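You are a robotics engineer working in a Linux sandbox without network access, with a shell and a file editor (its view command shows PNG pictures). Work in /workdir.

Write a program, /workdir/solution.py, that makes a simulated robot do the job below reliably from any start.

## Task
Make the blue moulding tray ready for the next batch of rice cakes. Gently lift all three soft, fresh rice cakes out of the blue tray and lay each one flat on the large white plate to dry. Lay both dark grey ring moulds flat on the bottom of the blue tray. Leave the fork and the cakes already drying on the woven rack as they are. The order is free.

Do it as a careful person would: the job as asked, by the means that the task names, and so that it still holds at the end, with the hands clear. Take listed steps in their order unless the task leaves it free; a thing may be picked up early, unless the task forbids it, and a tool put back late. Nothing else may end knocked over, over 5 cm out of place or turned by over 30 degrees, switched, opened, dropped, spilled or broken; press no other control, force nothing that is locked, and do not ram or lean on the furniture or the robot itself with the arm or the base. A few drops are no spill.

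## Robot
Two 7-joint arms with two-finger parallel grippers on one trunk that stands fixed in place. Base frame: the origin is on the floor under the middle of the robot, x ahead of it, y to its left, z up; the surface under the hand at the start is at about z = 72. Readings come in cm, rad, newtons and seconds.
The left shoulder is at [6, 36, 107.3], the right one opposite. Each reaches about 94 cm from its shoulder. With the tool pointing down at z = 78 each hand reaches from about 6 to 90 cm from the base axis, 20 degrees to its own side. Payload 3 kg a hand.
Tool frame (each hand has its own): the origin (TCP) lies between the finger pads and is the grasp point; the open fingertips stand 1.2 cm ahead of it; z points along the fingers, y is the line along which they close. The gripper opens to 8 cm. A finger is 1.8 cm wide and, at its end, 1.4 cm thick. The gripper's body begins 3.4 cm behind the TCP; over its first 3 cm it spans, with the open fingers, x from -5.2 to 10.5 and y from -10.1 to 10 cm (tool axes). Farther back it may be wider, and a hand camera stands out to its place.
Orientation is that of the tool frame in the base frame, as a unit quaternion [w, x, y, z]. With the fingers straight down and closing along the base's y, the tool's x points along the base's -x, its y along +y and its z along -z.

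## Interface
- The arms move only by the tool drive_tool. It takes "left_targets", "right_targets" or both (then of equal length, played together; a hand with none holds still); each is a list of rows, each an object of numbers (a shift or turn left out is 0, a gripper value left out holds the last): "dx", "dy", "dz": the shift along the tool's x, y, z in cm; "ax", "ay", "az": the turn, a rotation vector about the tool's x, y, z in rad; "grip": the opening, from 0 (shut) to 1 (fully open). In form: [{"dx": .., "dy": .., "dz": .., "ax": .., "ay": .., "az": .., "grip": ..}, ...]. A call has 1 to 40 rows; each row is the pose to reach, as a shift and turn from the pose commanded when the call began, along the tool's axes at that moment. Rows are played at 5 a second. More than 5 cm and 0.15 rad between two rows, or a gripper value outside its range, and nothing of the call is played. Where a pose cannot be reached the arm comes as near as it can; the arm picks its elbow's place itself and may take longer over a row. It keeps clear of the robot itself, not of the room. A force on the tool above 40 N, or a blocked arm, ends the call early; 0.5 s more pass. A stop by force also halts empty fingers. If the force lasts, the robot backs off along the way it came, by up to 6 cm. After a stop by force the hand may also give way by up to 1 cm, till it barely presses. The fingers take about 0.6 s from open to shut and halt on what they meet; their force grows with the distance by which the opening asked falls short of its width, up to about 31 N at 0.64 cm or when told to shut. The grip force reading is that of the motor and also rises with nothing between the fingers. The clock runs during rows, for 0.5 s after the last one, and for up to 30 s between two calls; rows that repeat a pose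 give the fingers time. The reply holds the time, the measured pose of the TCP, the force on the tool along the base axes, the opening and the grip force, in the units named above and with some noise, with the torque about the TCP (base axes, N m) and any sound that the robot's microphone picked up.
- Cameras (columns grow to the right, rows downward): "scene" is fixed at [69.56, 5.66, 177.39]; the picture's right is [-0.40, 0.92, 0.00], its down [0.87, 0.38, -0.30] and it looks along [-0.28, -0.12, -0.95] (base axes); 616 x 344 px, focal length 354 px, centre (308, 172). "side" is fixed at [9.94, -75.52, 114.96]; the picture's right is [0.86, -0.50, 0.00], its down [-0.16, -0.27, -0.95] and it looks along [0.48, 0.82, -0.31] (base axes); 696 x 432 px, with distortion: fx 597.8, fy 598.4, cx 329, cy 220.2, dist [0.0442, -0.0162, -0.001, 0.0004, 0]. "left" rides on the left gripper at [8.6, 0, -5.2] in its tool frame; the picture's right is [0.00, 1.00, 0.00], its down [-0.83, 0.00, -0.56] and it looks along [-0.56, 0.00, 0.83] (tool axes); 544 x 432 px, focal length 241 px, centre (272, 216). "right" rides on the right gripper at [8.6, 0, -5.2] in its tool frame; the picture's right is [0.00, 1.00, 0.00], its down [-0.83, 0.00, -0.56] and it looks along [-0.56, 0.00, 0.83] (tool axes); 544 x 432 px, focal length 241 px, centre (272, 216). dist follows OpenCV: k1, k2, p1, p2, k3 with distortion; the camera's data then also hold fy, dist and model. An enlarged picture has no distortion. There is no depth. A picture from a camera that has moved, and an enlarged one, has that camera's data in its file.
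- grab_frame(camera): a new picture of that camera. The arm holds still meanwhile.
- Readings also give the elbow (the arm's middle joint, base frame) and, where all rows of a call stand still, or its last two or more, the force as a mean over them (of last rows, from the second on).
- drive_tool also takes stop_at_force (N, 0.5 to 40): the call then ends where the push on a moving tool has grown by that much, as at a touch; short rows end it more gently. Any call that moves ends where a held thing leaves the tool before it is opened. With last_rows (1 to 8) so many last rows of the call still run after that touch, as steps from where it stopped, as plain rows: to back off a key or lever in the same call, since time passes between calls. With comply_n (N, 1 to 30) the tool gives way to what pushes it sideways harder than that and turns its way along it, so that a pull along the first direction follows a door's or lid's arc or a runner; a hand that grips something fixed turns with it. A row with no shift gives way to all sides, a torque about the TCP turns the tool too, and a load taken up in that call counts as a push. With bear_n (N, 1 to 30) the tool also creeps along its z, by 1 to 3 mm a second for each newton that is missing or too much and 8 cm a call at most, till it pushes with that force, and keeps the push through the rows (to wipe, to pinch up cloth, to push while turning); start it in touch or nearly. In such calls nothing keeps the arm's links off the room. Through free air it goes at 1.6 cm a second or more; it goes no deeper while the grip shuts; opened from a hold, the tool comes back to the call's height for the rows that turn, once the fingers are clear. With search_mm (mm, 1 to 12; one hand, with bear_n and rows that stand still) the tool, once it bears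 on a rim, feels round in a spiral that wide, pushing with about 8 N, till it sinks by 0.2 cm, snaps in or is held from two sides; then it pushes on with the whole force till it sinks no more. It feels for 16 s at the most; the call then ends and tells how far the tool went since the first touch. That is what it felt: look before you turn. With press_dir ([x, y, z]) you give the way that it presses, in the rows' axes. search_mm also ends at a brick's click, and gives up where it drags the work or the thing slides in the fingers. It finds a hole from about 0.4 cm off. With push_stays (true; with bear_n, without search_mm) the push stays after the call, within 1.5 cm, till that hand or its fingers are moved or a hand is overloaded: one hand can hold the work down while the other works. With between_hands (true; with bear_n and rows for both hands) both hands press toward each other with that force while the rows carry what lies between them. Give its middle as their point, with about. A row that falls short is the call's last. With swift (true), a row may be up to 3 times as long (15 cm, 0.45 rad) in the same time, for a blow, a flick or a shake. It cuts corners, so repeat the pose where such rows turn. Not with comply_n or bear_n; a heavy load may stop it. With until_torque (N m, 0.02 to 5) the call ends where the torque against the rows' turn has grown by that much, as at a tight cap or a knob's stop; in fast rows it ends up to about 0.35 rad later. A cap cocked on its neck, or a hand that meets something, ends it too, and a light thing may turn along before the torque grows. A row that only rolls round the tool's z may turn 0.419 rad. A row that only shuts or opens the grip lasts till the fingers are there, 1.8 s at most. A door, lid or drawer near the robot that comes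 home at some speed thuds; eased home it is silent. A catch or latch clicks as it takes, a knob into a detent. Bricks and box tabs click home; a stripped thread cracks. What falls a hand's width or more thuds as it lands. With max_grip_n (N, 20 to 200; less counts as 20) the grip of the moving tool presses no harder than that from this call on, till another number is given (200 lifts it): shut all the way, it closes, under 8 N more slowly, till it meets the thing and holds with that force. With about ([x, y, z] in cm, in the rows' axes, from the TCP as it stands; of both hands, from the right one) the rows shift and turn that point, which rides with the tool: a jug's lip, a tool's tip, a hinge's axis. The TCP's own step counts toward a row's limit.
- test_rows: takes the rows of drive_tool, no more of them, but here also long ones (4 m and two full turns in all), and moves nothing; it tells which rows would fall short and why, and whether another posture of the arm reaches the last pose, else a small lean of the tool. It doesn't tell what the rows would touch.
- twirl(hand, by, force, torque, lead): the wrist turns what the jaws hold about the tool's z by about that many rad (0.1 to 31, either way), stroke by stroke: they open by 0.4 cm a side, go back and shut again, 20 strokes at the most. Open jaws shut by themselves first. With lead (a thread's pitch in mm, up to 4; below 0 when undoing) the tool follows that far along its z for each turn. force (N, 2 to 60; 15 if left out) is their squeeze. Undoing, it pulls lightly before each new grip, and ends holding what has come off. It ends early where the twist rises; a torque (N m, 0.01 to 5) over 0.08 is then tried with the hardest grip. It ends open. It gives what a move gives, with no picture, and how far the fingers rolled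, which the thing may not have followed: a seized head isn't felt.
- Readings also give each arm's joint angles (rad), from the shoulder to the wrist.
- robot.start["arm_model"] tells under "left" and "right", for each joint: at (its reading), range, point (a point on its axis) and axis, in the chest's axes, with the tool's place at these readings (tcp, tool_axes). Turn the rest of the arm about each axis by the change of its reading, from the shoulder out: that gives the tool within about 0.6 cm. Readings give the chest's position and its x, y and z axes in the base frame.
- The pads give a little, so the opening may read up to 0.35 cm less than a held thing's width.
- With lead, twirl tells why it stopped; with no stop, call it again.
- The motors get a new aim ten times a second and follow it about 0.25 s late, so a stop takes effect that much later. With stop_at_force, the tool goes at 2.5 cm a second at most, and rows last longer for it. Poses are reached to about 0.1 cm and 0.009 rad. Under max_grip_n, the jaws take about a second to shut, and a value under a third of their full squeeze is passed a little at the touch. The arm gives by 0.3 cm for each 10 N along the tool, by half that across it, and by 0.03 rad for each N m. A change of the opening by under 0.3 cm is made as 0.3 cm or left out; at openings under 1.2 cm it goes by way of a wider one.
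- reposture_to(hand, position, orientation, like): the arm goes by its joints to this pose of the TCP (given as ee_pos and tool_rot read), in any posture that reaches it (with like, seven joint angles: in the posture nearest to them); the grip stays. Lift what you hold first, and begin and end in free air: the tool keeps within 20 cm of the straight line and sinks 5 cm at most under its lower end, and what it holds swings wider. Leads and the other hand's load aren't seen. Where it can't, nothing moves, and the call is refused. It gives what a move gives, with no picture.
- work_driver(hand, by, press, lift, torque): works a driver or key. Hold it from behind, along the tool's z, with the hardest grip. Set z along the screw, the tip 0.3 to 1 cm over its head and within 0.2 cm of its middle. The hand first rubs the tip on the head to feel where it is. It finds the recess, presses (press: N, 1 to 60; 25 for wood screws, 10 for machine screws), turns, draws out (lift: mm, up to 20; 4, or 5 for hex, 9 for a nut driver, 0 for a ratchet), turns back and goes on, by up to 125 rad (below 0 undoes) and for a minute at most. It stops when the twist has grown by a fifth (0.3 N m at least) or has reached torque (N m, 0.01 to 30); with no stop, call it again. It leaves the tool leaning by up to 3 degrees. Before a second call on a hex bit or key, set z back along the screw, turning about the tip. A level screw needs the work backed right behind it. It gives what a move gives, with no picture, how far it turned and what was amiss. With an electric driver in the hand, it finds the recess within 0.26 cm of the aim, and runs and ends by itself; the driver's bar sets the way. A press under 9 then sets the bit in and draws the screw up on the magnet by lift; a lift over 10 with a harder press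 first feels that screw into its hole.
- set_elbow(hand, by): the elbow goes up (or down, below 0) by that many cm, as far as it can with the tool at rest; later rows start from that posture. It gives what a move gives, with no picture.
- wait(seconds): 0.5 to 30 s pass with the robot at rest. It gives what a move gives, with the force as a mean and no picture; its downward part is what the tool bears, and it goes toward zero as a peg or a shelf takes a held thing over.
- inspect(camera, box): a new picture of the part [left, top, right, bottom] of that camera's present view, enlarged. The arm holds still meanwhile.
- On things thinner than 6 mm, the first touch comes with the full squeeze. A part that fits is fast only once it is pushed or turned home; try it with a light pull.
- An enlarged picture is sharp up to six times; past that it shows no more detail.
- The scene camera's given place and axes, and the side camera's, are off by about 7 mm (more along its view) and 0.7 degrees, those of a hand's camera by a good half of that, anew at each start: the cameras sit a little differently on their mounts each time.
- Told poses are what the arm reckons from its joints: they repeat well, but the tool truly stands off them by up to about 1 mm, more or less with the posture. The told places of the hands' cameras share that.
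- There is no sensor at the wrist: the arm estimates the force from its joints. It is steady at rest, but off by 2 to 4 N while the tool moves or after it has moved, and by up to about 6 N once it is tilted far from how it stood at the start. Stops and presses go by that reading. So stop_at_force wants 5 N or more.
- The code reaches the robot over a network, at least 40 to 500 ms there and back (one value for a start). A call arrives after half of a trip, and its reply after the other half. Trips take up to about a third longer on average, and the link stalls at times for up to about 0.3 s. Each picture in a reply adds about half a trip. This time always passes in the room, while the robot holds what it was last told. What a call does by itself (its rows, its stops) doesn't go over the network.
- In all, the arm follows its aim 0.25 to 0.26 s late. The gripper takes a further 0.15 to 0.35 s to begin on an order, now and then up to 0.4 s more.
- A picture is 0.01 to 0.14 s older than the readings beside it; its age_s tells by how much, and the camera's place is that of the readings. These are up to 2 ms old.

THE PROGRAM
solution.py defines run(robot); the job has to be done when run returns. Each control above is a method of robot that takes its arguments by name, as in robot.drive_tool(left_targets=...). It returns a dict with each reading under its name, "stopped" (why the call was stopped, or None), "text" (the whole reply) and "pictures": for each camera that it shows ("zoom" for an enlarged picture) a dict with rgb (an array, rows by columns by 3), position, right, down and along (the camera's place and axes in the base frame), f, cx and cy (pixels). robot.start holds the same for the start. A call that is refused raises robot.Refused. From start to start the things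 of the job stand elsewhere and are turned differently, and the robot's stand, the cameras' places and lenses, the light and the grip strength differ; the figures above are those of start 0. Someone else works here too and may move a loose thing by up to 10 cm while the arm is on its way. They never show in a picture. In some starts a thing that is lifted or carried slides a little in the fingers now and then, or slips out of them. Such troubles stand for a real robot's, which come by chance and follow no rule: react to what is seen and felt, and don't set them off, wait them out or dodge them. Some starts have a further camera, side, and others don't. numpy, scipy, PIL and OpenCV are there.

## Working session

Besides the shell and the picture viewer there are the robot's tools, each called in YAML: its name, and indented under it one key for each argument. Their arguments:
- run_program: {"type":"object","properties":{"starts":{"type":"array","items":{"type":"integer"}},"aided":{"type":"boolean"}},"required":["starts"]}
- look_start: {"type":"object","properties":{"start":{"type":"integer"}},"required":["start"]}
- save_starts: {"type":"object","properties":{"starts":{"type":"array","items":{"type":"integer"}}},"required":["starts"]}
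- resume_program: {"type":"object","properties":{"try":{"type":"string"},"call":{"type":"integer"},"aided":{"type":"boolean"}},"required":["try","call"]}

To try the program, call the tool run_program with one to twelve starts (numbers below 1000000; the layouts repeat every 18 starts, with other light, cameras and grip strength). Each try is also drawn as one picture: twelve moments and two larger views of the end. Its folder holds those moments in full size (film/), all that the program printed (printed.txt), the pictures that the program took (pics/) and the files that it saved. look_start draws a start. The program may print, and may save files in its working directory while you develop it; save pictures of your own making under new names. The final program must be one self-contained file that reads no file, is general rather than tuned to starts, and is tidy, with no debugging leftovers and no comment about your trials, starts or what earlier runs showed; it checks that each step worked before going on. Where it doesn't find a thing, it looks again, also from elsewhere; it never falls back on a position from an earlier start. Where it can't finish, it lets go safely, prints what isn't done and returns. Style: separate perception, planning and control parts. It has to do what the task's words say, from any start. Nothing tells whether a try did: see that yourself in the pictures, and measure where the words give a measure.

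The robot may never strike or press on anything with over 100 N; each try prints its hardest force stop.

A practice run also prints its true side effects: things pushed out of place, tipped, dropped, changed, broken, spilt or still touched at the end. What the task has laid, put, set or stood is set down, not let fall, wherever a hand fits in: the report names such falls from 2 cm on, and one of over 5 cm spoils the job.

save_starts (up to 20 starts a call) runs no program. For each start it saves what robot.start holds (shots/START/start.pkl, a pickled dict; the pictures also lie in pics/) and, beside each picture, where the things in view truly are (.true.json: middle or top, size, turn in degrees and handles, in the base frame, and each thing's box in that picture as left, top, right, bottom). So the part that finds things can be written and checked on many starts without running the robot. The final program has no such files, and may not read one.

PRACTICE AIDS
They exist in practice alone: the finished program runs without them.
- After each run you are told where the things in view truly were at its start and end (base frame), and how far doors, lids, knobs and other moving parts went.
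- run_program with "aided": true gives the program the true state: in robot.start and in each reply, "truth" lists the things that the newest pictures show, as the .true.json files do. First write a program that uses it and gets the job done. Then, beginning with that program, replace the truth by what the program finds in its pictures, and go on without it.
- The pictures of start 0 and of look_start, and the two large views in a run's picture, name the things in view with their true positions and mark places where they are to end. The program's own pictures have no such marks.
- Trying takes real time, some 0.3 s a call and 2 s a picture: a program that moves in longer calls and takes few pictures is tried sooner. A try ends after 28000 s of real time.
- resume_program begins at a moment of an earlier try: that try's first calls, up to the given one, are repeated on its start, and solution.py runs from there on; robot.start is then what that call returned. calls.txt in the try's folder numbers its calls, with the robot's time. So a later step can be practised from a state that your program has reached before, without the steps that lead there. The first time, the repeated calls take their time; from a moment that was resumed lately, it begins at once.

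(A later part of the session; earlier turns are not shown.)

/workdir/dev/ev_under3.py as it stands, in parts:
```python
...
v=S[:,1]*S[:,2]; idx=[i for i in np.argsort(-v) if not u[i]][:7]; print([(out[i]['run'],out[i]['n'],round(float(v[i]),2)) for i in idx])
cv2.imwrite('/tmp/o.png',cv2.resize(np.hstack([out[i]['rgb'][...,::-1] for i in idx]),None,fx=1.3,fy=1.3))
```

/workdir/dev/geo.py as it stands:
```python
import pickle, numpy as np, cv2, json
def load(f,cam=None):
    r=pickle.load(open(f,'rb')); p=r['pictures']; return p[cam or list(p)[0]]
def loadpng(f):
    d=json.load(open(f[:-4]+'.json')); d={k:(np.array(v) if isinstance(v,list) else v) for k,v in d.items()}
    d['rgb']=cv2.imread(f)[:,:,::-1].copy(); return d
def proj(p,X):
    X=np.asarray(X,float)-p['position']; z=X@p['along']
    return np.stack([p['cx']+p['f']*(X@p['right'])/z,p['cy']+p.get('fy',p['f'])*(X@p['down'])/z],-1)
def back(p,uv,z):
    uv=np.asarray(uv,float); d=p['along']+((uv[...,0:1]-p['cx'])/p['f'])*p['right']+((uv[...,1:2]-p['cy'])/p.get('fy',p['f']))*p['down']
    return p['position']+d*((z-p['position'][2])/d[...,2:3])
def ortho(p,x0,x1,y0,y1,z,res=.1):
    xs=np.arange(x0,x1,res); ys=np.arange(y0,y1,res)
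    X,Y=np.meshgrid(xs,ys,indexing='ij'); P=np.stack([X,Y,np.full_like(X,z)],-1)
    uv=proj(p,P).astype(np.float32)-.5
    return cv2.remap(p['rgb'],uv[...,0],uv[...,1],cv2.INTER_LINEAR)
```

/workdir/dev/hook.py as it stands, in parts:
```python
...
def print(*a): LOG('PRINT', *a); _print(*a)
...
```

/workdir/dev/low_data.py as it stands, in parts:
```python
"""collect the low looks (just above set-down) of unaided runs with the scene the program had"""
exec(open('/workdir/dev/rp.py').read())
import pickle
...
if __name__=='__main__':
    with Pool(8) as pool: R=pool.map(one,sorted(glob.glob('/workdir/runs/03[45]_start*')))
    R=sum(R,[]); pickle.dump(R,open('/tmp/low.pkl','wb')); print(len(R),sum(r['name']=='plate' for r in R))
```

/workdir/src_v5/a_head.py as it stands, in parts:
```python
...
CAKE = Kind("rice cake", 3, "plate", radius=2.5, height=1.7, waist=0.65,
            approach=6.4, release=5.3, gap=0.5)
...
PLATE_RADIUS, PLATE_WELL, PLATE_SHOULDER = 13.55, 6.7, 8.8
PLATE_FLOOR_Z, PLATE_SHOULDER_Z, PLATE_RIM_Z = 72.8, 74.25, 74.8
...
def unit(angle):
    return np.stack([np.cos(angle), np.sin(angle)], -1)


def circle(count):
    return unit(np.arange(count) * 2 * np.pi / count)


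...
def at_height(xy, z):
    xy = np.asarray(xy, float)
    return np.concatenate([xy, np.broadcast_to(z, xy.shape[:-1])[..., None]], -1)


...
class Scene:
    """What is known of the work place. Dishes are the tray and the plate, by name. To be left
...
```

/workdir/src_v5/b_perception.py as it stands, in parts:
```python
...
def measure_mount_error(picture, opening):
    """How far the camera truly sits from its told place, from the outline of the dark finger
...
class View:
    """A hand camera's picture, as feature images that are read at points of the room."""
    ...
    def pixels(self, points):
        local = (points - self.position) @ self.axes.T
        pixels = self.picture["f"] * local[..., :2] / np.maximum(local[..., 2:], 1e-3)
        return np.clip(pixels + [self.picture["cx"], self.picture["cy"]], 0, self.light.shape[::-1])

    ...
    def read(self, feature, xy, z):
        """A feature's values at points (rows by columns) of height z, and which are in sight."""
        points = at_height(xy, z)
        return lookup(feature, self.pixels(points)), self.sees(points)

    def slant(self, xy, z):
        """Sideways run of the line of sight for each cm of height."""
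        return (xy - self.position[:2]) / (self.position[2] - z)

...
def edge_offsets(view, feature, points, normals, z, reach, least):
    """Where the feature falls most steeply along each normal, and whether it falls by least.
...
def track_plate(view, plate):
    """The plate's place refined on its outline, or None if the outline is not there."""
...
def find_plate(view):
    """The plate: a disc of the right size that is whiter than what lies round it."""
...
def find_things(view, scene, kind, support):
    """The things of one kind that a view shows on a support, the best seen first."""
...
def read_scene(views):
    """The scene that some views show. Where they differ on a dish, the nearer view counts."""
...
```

View /tmp/o1.png

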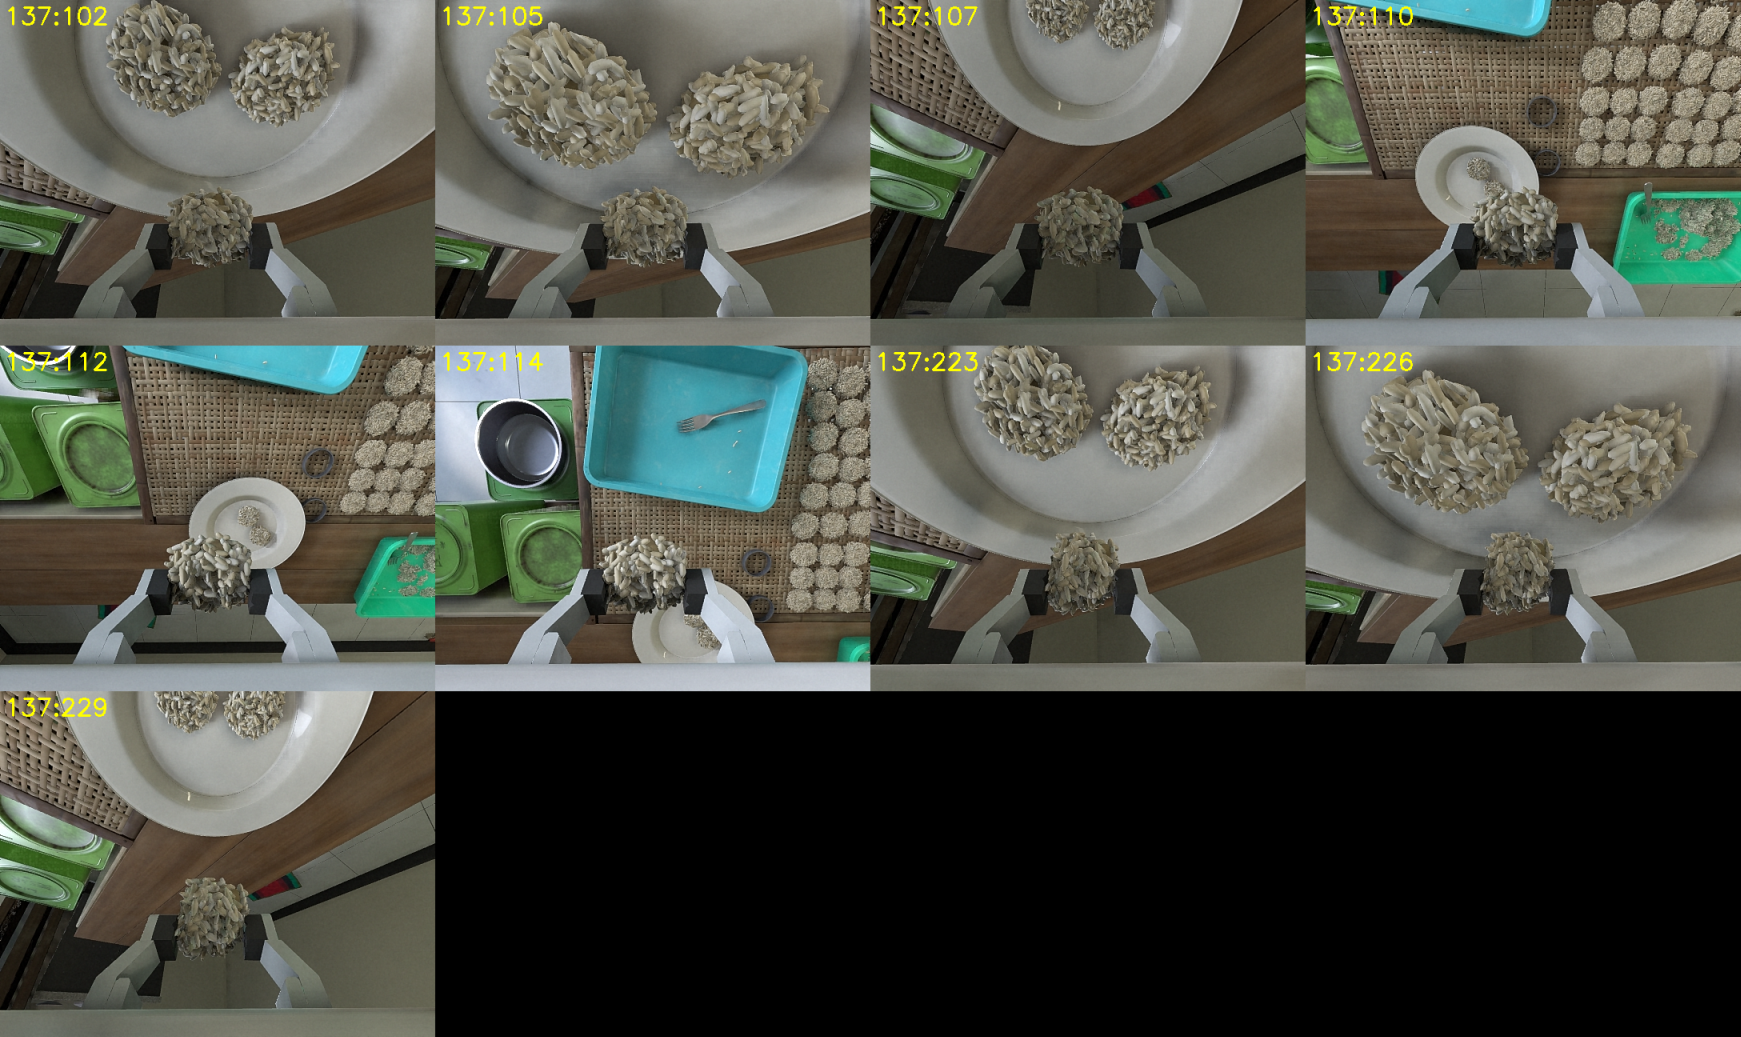

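View /tmp/o2.png

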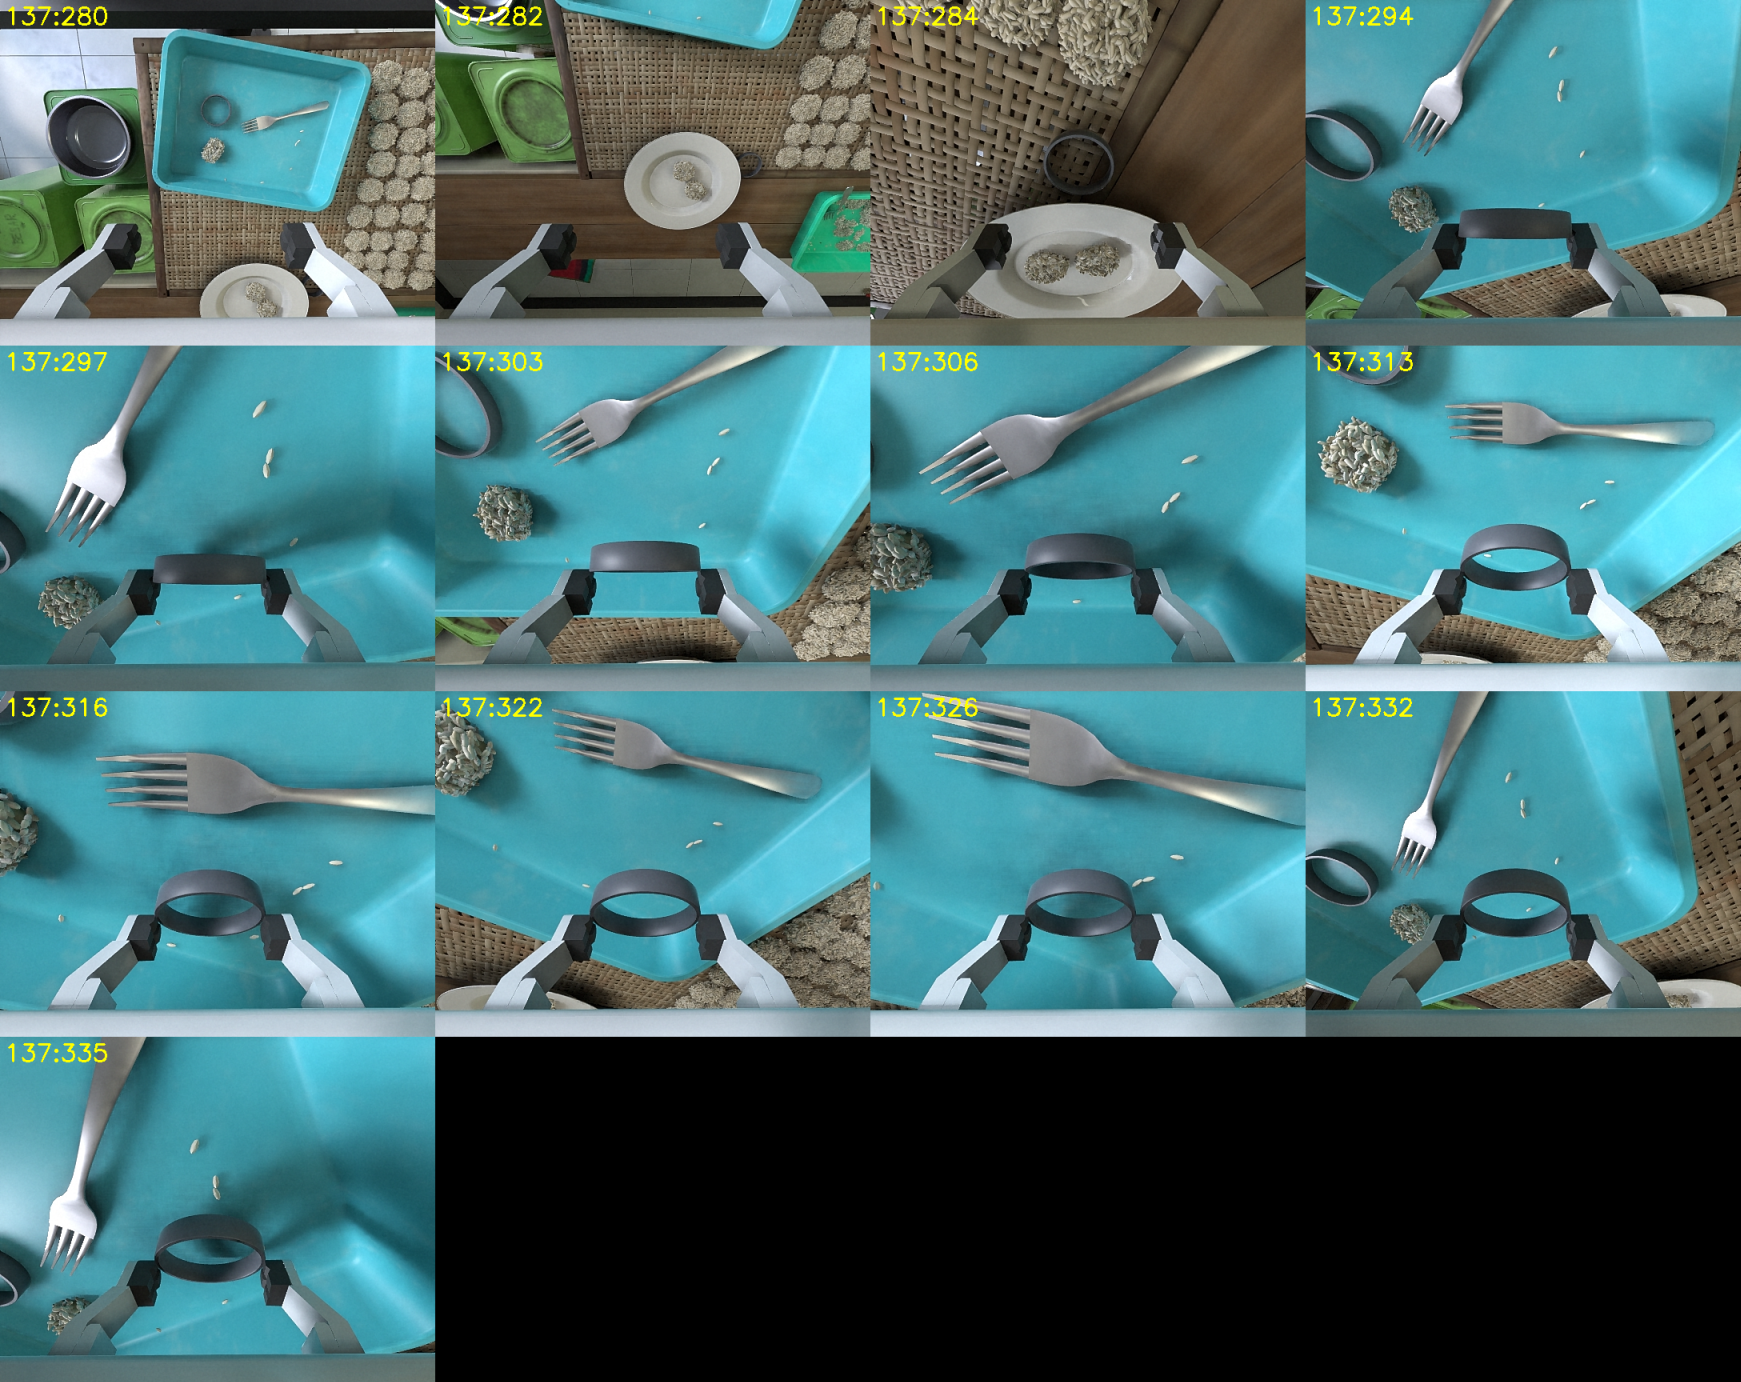

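View /tmp/o3.png

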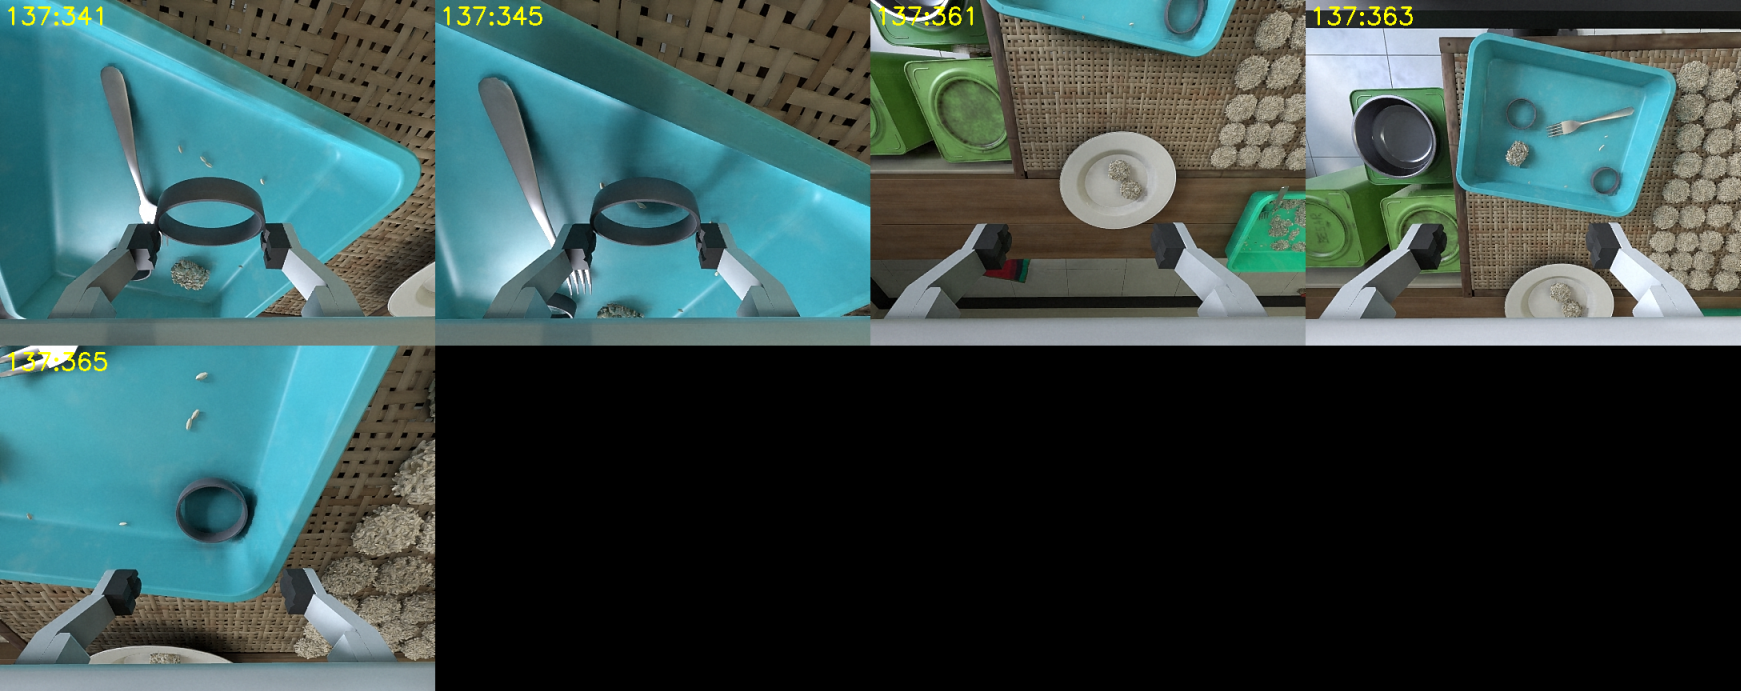

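```bash
cd /workdir && cp solution.py /tmp/final_v5.py && cat > solution.py <<'EOF'
def run(robot):
    print(robot.start["stopped"])
    print(robot.start["text"][:900])
EOF
cat > /tmp/t7.py <<'EOF'
exec(open('/workdir/dev/rp.py').read())
d='/workdir/runs/038_start137/pics/'
P=lambda n: geo.loadpng(glob.glob(d+f'{n:03d}_*.png')[0])
m=max([measure_mount_error(P(n),8.0) for n in (54,82,84,87)],key=lambda e:e[1])[0]; print(m)
sc=read_scene([View(P(n),m,8.0) for n in (82,84)]); pl=sc.dishes['plate']; print(pl,sc.things)
ims=[]
for n in (102,105):
    v=View(P(n),m,4.05,True); nn=circle(192); pts=pl.xy+PLATE_RADIUS*nn
    o,f,s=edge_offsets(v,v.white,pts,nn,PLATE_RIM_Z,1.2,0.06); print(n,s.sum(),f.sum(),track_plate(v,pl))
    im=cv2.resize(v.picture['rgb'][:,:,::-1].copy(),None,fx=1.6,fy=1.6)
    for u,a,b in zip(v.pixels(at_height(pts,PLATE_RIM_Z)),f,s):
        if b: cv2.circle(im,tuple((u*1.6).astype(int)),2,(0,255,0) if a else (0,0,255),-1)
    ims.append(im)
for n in (107,110,112,114):
    v=View(P(n),m,4.05,True); p=find_plate(v); print(n,p,p and [t.xy for t in find_things(v,Scene({'plate':p}),CAKE,'plate')])
cv2.imwrite('/tmp/o.png',np.hstack(ims))
EOF
python3 /tmp/t7.py
```

```text
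[ 0.15  0.41 -0.74]
Plate(xy=array([79.56,  4.45])) [Thing(kind=Kind(name='rice cake', count=3, destination='plate', radius=2.5, height=1.7, waist=0.65, approach=6.4, release=5.3, gap=0.5), support='tray', xy=array([40.37, -5.74]), ground=72.35, match=np.float64(1.0)), Thing(kind=Kind(name='rice cake', count=3, destination='plate', radius=2.5, height=1.7, waist=0.65, approach=6.4, release=5.3, gap=0.5), support='plate', xy=array([75.74,  4.78]), ground=72.8, match=np.float64(0.8958333333333334)), Thing(kind=Kind(name='rice cake', count=3, destination='plate', radius=2.5, height=1.7, waist=0.65, approach=6.4, release=5.3, gap=0.5), support='plate', xy=array([81.16,  8.04]), ground=72.8, match=np.float64(0.8333333333333334)), Thing(kind=Kind(name='ring mould', count=2, destination='tray', radius=2.95, height=1.2, waist=0.6, approach=7.4, release=7.0, gap=0.2), support='rack', xy=array([63.81, 18.15]), ground=72.0, match=np.float64(1.0)), Thing(kind=Kind(name='ring mould', count=2, destination='tray', radius=2.95, height=1.2, waist=0.6, approach=7.4, release=7.0, gap=0.2), support='rack', xy=array([74.62, 19.74]), ground=72.0, match=np.float64(0.7083333333333334))]
102 51 51 Plate(xy=array([78.55,  4.5 ]))
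105 35 16 None
107 Plate(xy=array([78.98,  4.52])) []
110 Plate(xy=array([79.54,  4.31])) [array([75.74,  4.48])]
112 Plate(xy=array([79.54,  4.36])) [array([75.67,  4.68])]
114 None None
```

View /tmp/o.png

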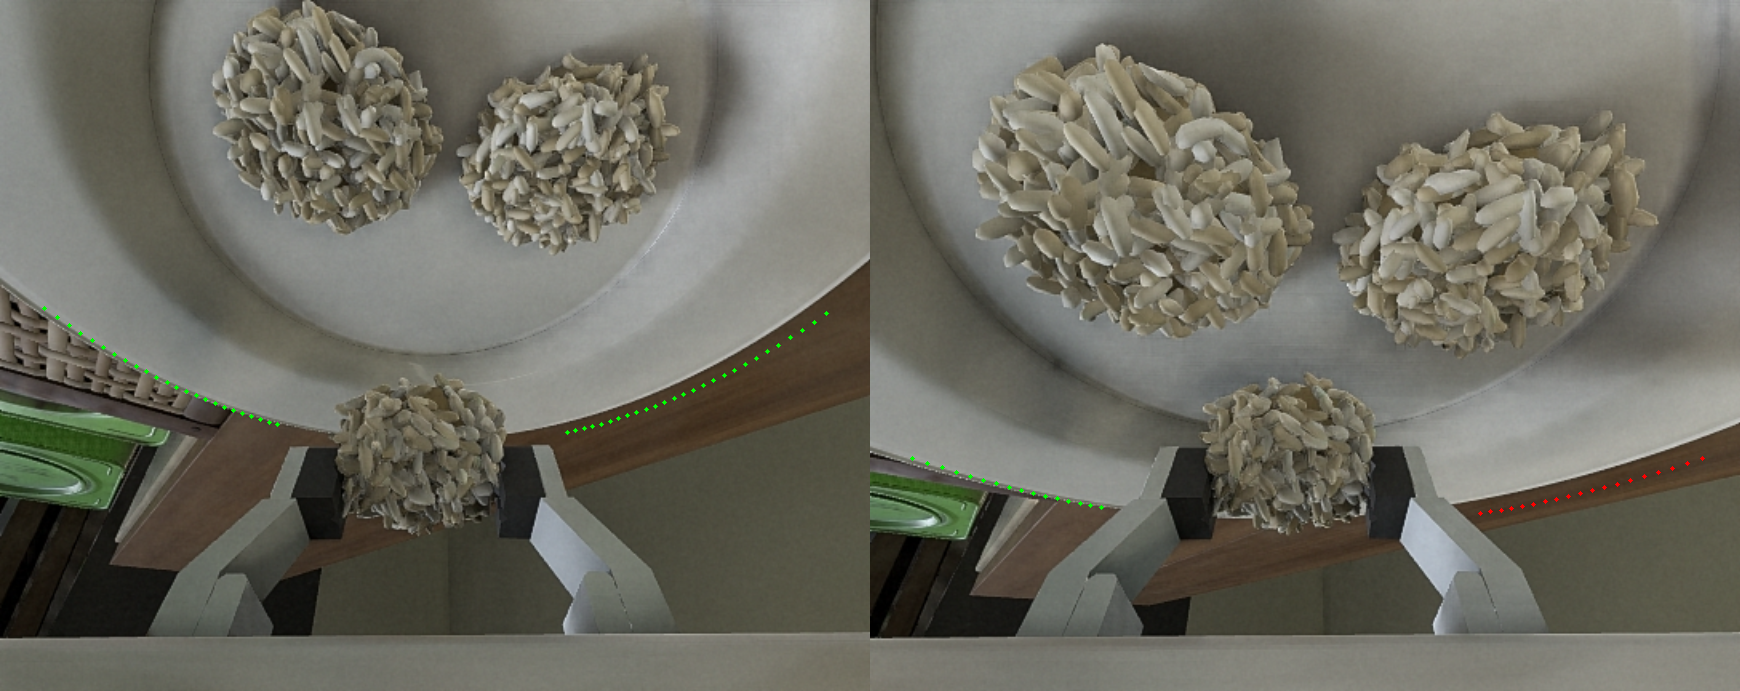

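resume_program:
  try: "038_start137"
  call: 307

```text
start 137: the program ran to its end; ended at 590 s after 0 calls; force stops 0; side effects: ring was dropped, not set down; ring mould was let fall 5 cm into its place; picture: runs/039_start137/film.png
truly, at the start (base frame, cm): fresh rice cake middle [34.8, -2.6, 73.0]; dinner plate middle [74.2, -3.0, 73.5], turned -80.0 degrees; fresh rice cake middle [40.4, -5.6, 73.0]; fresh rice cake middle [41.5, 4.7, 73.0]; ring mould middle [63.8, 18.2, 72.6], turned -50.0 degrees; blue tray top [36.2, 2.5, 72.3], turned -99.0 degrees; ring mould middle [74.5, 19.6, 72.8], turned 39.0 degrees; drying rice cake middle [62.0, 28.6, 72.7], turned 154.0 degrees; drying rice cake middle [62.1, 34.2, 72.7], turned -110.0 degrees; drying rice cake middle [67.4, 28.7, 72.8], turned -113.0 degrees; drying rice cake middle [67.3, 33.9, 72.8], turned -97.0 degrees; drying rice cake middle [55.7, 28.1, 72.7], turned 67.0 degrees; drying rice cake middle [55.6, 34.0, 72.7], turned -154.0 degrees; drying rice cake middle [62.0, 39.6, 72.7], turned -11.0 degrees; drying rice cake middle [67.3, 39.2, 72.8], turned 6.0 degrees; drying rice cake middle [72.7, 28.7, 72.8], turned 64.0 degrees
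truly, at the end (base frame, cm): fresh rice cake middle [75.7, 4.6, 73.6]; dinner plate middle [79.4, 4.4, 73.5], turned -82.0 degrees; fresh rice cake middle [41.0, -5.8, 73.0]; fresh rice cake middle [80.9, 7.7, 73.5]; ring mould middle [33.1, -4.9, 72.9], turned -58.0 degrees; blue tray top [37.0, 2.2, 72.3], turned -100.0 degrees; ring mould middle [46.8, 13.0, 73.0], turned 78.0 degrees; drying rice cake middle [67.4, 28.7, 72.8], turned -113.0 degrees; drying rice cake middle [72.7, 28.7, 72.8], turned 64.0 degrees; drying rice cake middle [62.0, 28.6, 72.7], turned 154.0 degrees; drying rice cake middle [67.3, 33.9, 72.8], turned -97.0 degrees; drying rice cake middle [72.5, 34.1, 72.7], turned 10.0 degrees; drying rice cake middle [55.7, 28.1, 72.7], turned 67.0 degrees; drying rice cake middle [62.1, 34.2, 72.7], turned -110.0 degrees; drying rice cake middle [67.3, 39.2, 72.8], turned 6.0 degrees; drying rice cake middle [55.6, 34.0, 72.7], turned -154.0 degrees
None
clock: 590.3
left_ee_pos: [69.61, 18.27, 75.77]
left_tool_rot: [-0.002, 0.575, 0.818, -0.002]
left_contact_force: [-0.7, -0.3, -0.1]
left_torque: [-0.04, -0.09, -0.04]
left_width: 0.0
left_finger_force: 24.7
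left_joint angles: [0.133, 0.815, 0.148, 1.719, -0.182, 0.625, -0.843]
left_elbow: [34.21, 31.0, 123.0]
right_ee_pos: [60.21, -44.9, 105.13]
right_tool_rot: [0.0, -0.001, 1.0, 0.0]
right_contact_force: [-0.9, -0.3, -0.3]
right_torque: [0.02, 0.04, 0.08]
right_width: 8.0
right_finger_force: 0.1
right_joint angles: [0.082, 0.024, -0.246, 2.091, 0.007, 1.026, -0.169]
right_elbow: [14.92, -37.3, 138.7]
left joints allow a turn about the tool's z of: [3.142, -3.491]
chest position: [0.01, -0.01, 107.3]
chest axes: [[1.0, 0.0, 0.0], [0.0, 1.0, 0.0], [0.0, 0.0, 1.0]]
```

resume_program:
  try: "038_start137"
  call: 306

```text
start 137: the program ran to its end; ended at 582 s after 0 calls; force stops 0; side effects: ring was dropped, not set down; ring mould was let fall 5 cm into its place; picture: runs/040_start137/film.png
truly, at the start (base frame, cm): fresh rice cake middle [34.8, -2.6, 73.0]; dinner plate middle [74.2, -3.0, 73.5], turned -80.0 degrees; fresh rice cake middle [40.4, -5.6, 73.0]; fresh rice cake middle [41.5, 4.7, 73.0]; ring mould middle [63.8, 18.2, 72.6], turned -50.0 degrees; blue tray top [36.2, 2.5, 72.3], turned -99.0 degrees; ring mould middle [74.5, 19.6, 72.8], turned 39.0 degrees; drying rice cake middle [62.0, 28.6, 72.7], turned 154.0 degrees; drying rice cake middle [62.1, 34.2, 72.7], turned -110.0 degrees; drying rice cake middle [67.4, 28.7, 72.8], turned -113.0 degrees; drying rice cake middle [67.3, 33.9, 72.8], turned -97.0 degrees; drying rice cake middle [55.7, 28.1, 72.7], turned 67.0 degrees; drying rice cake middle [55.6, 34.0, 72.7], turned -154.0 degrees; drying rice cake middle [62.0, 39.6, 72.7], turned -11.0 degrees; drying rice cake middle [67.3, 39.2, 72.8], turned 6.0 degrees; drying rice cake middle [72.7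, 28.7, 72.8], turned 64.0 degrees
truly, at the end (base frame, cm): fresh rice cake middle [75.7, 4.6, 73.6]; dinner plate middle [79.4, 4.4, 73.5], turned -82.0 degrees; fresh rice cake middle [41.0, -5.8, 73.0]; fresh rice cake middle [80.9, 7.7, 73.5]; ring mould middle [33.1, -4.9, 72.9], turned -58.0 degrees; blue tray top [37.0, 2.2, 72.3], turned -100.0 degrees; ring mould middle [46.8, 13.0, 73.0], turned 78.0 degrees; drying rice cake middle [55.7, 28.1, 72.7], turned 67.0 degrees; drying rice cake middle [49.4, 29.3, 72.7], turned -82.0 degrees; drying rice cake middle [62.0, 28.6, 72.7], turned 154.0 degrees; fork middle [34.5, 8.8, 72.9], turned -76.0 degrees; drying rice cake middle [43.5, 30.5, 72.8], turned 43.0 degrees; blue moulding tray middle [37.0, 2.2, 74.6], turned -100.0 degrees; drying rice cake middle [55.6, 34.0, 72.7], turned -154.0 degrees; drying rice cake middle [37.6, 29.7, 72.7], turned 112.0 degrees; drying rice cake middle [49.2, 35.1, 72.7], turned 144.0 degrees
stopped in row 11 (left hand): the held thing left the tool; the commanded pose is now the measured one
clock: 581.7
left_ee_pos: [51.69, 14.28, 80.92]
left_tool_rot: [-0.001, 0.605, 0.796, -0.001]
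left_contact_force: [-1.3, -0.7, -1.1]
left_torque: [0.07, -0.16, -0.04]
left_width: 3.97
left_finger_force: 0.1
left_joint angles: [0.213, 0.382, 0.206, 2.361, -0.187, 0.414, -0.723]
left_elbow: [24.51, 30.3, 133.6]
right_ee_pos: [60.21, -44.9, 105.13]
right_tool_rot: [0.0, -0.001, 1.0, 0.0]
right_contact_force: [-0.9, -0.4, -0.9]
right_torque: [0.15, 0.1, -0.03]
right_width: 8.0
right_finger_force: 0.1
right_joint angles: [0.082, 0.024, -0.246, 2.091, 0.007, 1.025, -0.169]
right_elbow: [14.92, -37.3, 138.7]
left joints allow a turn about the tool's z of: [3.491, -3.665]
chest position: [0.01, -0.01, 107.3]
chest axes: [[1.0, 0.0, 0.0], [0.0, 1.0, 0.0], [0.0, 0.0, 1.0]]
stopped in row 11 (left hand): the held thing left the tool; the commanded pose is now the measured one
```

```bash
cd /workdir && cat > solution.py <<'EOF'
def run(robot):
    print(robot.start["stopped"])
    print(robot.start["text"][:420])
EOF
```

```text
(no output)
```

resume_program:
  try: "038_start137"
  call: 314

```text
start 137: the program ran to its end; ended at 605 s after 0 calls; force stops 2, the hardest at 61 N; side effects: ring was dropped, not set down; ring mould was let fall 5 cm into its place; picture: runs/041_start137/film.png
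truly, at the start (base frame, cm): fresh rice cake middle [34.8, -2.6, 73.0]; dinner plate middle [74.2, -3.0, 73.5], turned -80.0 degrees; fresh rice cake middle [40.4, -5.6, 73.0]; fresh rice cake middle [41.5, 4.7, 73.0]; ring mould middle [63.8, 18.2, 72.6], turned -50.0 degrees; blue tray top [36.2, 2.5, 72.3], turned -99.0 degrees; ring mould middle [74.5, 19.6, 72.8], turned 39.0 degrees; drying rice cake middle [62.0, 28.6, 72.7], turned 154.0 degrees; drying rice cake middle [62.1, 34.2, 72.7], turned -110.0 degrees; drying rice cake middle [67.4, 28.7, 72.8], turned -113.0 degrees; drying rice cake middle [67.3, 33.9, 72.8], turned -97.0 degrees; drying rice cake middle [55.7, 28.1, 72.7], turned 67.0 degrees; drying rice cake middle [55.6, 34.0, 72.7], turned -154.0 degrees; drying rice cake middle [62.0, 39.6, 72.7], turned -11.0 degrees; drying rice cake middle [67.3, 39.2, 72.8], turned 6.0 degrees; drying rice cake middle [72.7, 28.7, 72.8], turned 64.0 degrees
truly, at the end (base frame, cm): fresh rice cake middle [75.7, 4.6, 73.6]; dinner plate middle [79.4, 4.4, 73.5], turned -82.0 degrees; fresh rice cake middle [41.0, -5.8, 73.0]; fresh rice cake middle [80.9, 7.7, 73.5]; ring mould middle [33.1, -4.9, 72.9], turned -58.0 degrees; blue tray top [37.0, 2.2, 72.3], turned -100.0 degrees; ring mould middle [46.8, 13.0, 73.0], turned 78.0 degrees; drying rice cake middle [72.7, 28.7, 72.8], turned 64.0 degrees; drying rice cake middle [67.4, 28.7, 72.8], turned -113.0 degrees; drying rice cake middle [62.0, 28.6, 72.7], turned 154.0 degrees; drying rice cake middle [72.5, 34.1, 72.7], turned 10.0 degrees; drying rice cake middle [67.3, 33.9, 72.8], turned -97.0 degrees; drying rice cake middle [62.1, 34.2, 72.7], turned -110.0 degrees; drying rice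 cake middle [55.7, 28.1, 72.7], turned 67.0 degrees; drying rice cake middle [72.7, 39.4, 72.7], turned 160.0 degrees; drying rice cake middle [67.3, 39.2, 72.8], turned 6.0 degrees
None
clock: 604.5
left_ee_pos: [71.86, 18.38, 80.81]
left_tool_rot: [-0.012, 0.569, 0.822, -0.008]
left_contact_force: [-0.3, -0.7, 0.2]
left_mean force: [-0.18, -0.79, 0.03]
left_torque: [0.06, -0.13, 0.0]
left_width: 8.0
left_finger_force: 0.0
left_joint angles: [0.113, 0.775, 0.169, 1.628, -0.161, 0.778, -0.859]
left_elbow: [33.6, 31.49, 124.2]
right_ee_pos: [60.21, -44.87, 105.14]
right_tool_rot: [0.0, -0.001, 1.0, 0.
```

```bash
cd /workdir && sed -n 306,368p runs/038_start137/calls.txt | awk '{printf "%s:%s%s ",$1,$2,($4=="grab_frame"?"G":"")}'; echo; ls runs | tail -3
```

```text
306:581.7 307:590.3 308:593.3 309:596.6 310:598.0 311:599.3 312:601.7 313:603.5 314:604.5 315:607.9 316:608.0G 317:610.5 318:610.5G 319:614.9 320:615.0G 321:616.4 322:617.8 323:620.2 324:621.6 325:623.1 326:625.5 327:627.9 328:629.3 329:630.5 330:633.5 331:633.6G 332:636.1 333:636.2G 334:640.4 335:640.5G 336:641.7 337:643.1 338:645.4 339:646.9 340:648.3 341:650.7 342:653.1 343:654.5 344:655.5 345:658.3 346:658.4G 347:661.0 348:661.1G 349:665.0 350:665.1G 351:666.7 352:668.1 353:670.5 354:671.9 355:673.3 356:675.7 357:678.1 358:679.5 359:680.7 360:683.7 361:683.8G 362:686.3 363:686.4G 364:689.3 365:689.4G 366:691.9 367:692.0G 368:696.8 
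039_start137
040_start137
041_start137
```

```bash
cd /workdir && cp /tmp/final_v5.py solution.py && sed -i 's#03\[45\]_start#03[4578]_start#' dev/low_data.py && python3 dev/low_data.py && cat > /tmp/t8.py <<'EOF'
exec(open('/workdir/dev/rp.py').read())
import pickle
A=pickle.load(open('/tmp/low.pkl','rb')); A=[r for r in A if r['name']=='plate']
def share(v,xy,a,b):
    n=circle(192); pts=xy+PLATE_RADIUS*n
    k=a+b*np.abs((v.slant(pts,PLATE_RIM_Z)*n).sum(1,keepdims=True))
    o,f,s=edge_offsets(v,v.white,pts,n*k,PLATE_RIM_Z,1.0,0.06); return f.sum()/max(s.sum(),1),s.sum()
rng=np.random.default_rng(0)
for key in ('f','hover'):
  V=[(r,View(geo.loadpng(r[key]),r['me'],4.05,True)) for r in A]
  for a,b in ((1.2,0),(0.6,0.6),(0.9,0.5),(0.5,0.8)):
    S=[share(v,r['xy'],a,b) for r,v in V]
    print(key,a,b,'least seen',sorted(int(s[1]) for s in S)[:4],[(r['f'][19:31].replace('/pics/',':').replace('art',''),r['f'].split('/')[-1][:3],round(float(s[0]),2)) for (r,v),s in zip(V,S) if s[0]<0.97])
    G=[(r,v) for (r,v),s in zip(V,S) if s[0]>0.97]
    print('     passes when shifted',{d:float(np.mean([share(v,r['xy']+d*unit(rng.uniform(0,7)),a,b)[0]>=0.85 for r,v in G for _ in range(3)]).round(2)) for d in (0.6,2,3,5,7,10)})
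EOF
python3 /tmp/t8.py; grep -n "met\|PRINT" runs/024_start90/log.txt 2>/dev/null | head; ls runs/024_start90
```

```text
151 111
f 1.2 0 least seen [6, 10, 10, 13] [('t118/pics', '028', 0.08), ('t123/pics', '028', 0.3), ('t123/pics', '050', 0.1), ('t125/pics', '028', 0.93), ('t125/pics', '063', 0.77), ('t125/pics', '071', 0.75), ('t125/pics', '106', 0.75), ('t125/pics', '114', 0.74), ('t135/pics', '033', 0.31), ('t137/pics', '105', 0.46), ('t137/pics', '156', 0.5), ('t137/pics', '226', 0.5), ('t139/pics', '033', 0.36)]
     passes when shifted {0.6: 0.96, 2: 0.21, 3: 0.03, 5: 0.01, 7: 0.0, 10: 0.0}
f 0.6 0.6 least seen [4, 6, 9, 10] [('t118/pics', '028', 0.48), ('t123/pics', '028', 0.52), ('t123/pics', '050', 0.31), ('t135/pics', '033', 0.52), ('t139/pics', '033', 0.27)]
     passes when shifted {0.6: 1.0, 2: 0.46, 3: 0.21, 5: 0.04, 7: 0.02, 10: 0.01}
f 0.9 0.5 least seen [1, 5, 5, 9] [('t118/pics', '028', 0.48), ('t123/pics', '028', 0.52), ('t123/pics', '050', 0.38), ('t135/pics', '033', 0.6), ('t139/pics', '033', 0.36)]
     passes when shifted {0.6: 1.0, 2: 0.48, 3: 0.21, 5: 0.06, 7: 0.05, 10: 0.01}
f 0.5 0.8 least seen [3, 6, 6, 8] [('t118/pics', '028', 0.62), ('t123/pics', '028', 0.52), ('t123/pics', '050', 0.3), ('t135/pics', '033', 0.6), ('t139/pics', '033', 0.27)]
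     passes when shifted {0.6: 0.99, 2: 0.58, 3: 0.26, 5: 0.06, 7: 0.05, 10: 0.03}
hover 1.2 0 least seen [42, 43, 43, 45] [('t123/pics', '050', 0.58), ('t135/pics', '033', 0.48), ('t139/pics', '033', 0.44)]
     passes when shifted {0.6: 0.98, 2: 0.17, 3: 0.03, 5: 0.0, 7: 0.01, 10: 0.0}
hover 0.6 0.6 least seen [41, 42, 43, 43] [('t110/pics', '099', 0.96), ('t123/pics', '050', 0.53), ('t135/pics', '033', 0.54), ('t139/pics', '033', 0.35)]
     passes when shifted {0.6: 1.0, 2: 0.23, 3: 0.06, 5: 0.01, 7: 0.01, 10: 0.0}
hover 0.9 0.5 least seen [41, 41, 41, 43] [('t110/pics', '099', 0.96), ('t123/pics', '050', 0.64), ('t135/pics', '033', 0.64), ('t139/pics', '033', 0.39)]
     passes when shifted {0.6: 1.0, 2: 0.37, 3: 0.07, 5: 0.01, 7: 0.01, 10: 0.0}
hover 0.5 0.8 least seen [40, 41, 41, 43] [('t110/pics', '099', 0.96), ('t123/pics', '050', 0.58), ('t135/pics', '033', 0.61), ('t139/pics', '033', 0.34)]
     passes when shifted {0.6: 1.0, 2: 0.32, 3: 0.08, 5: 0.01, 7: 0.0, 10: 0.0}
calls.txt
film
film.png
pics
printed.txt
solution.py
```

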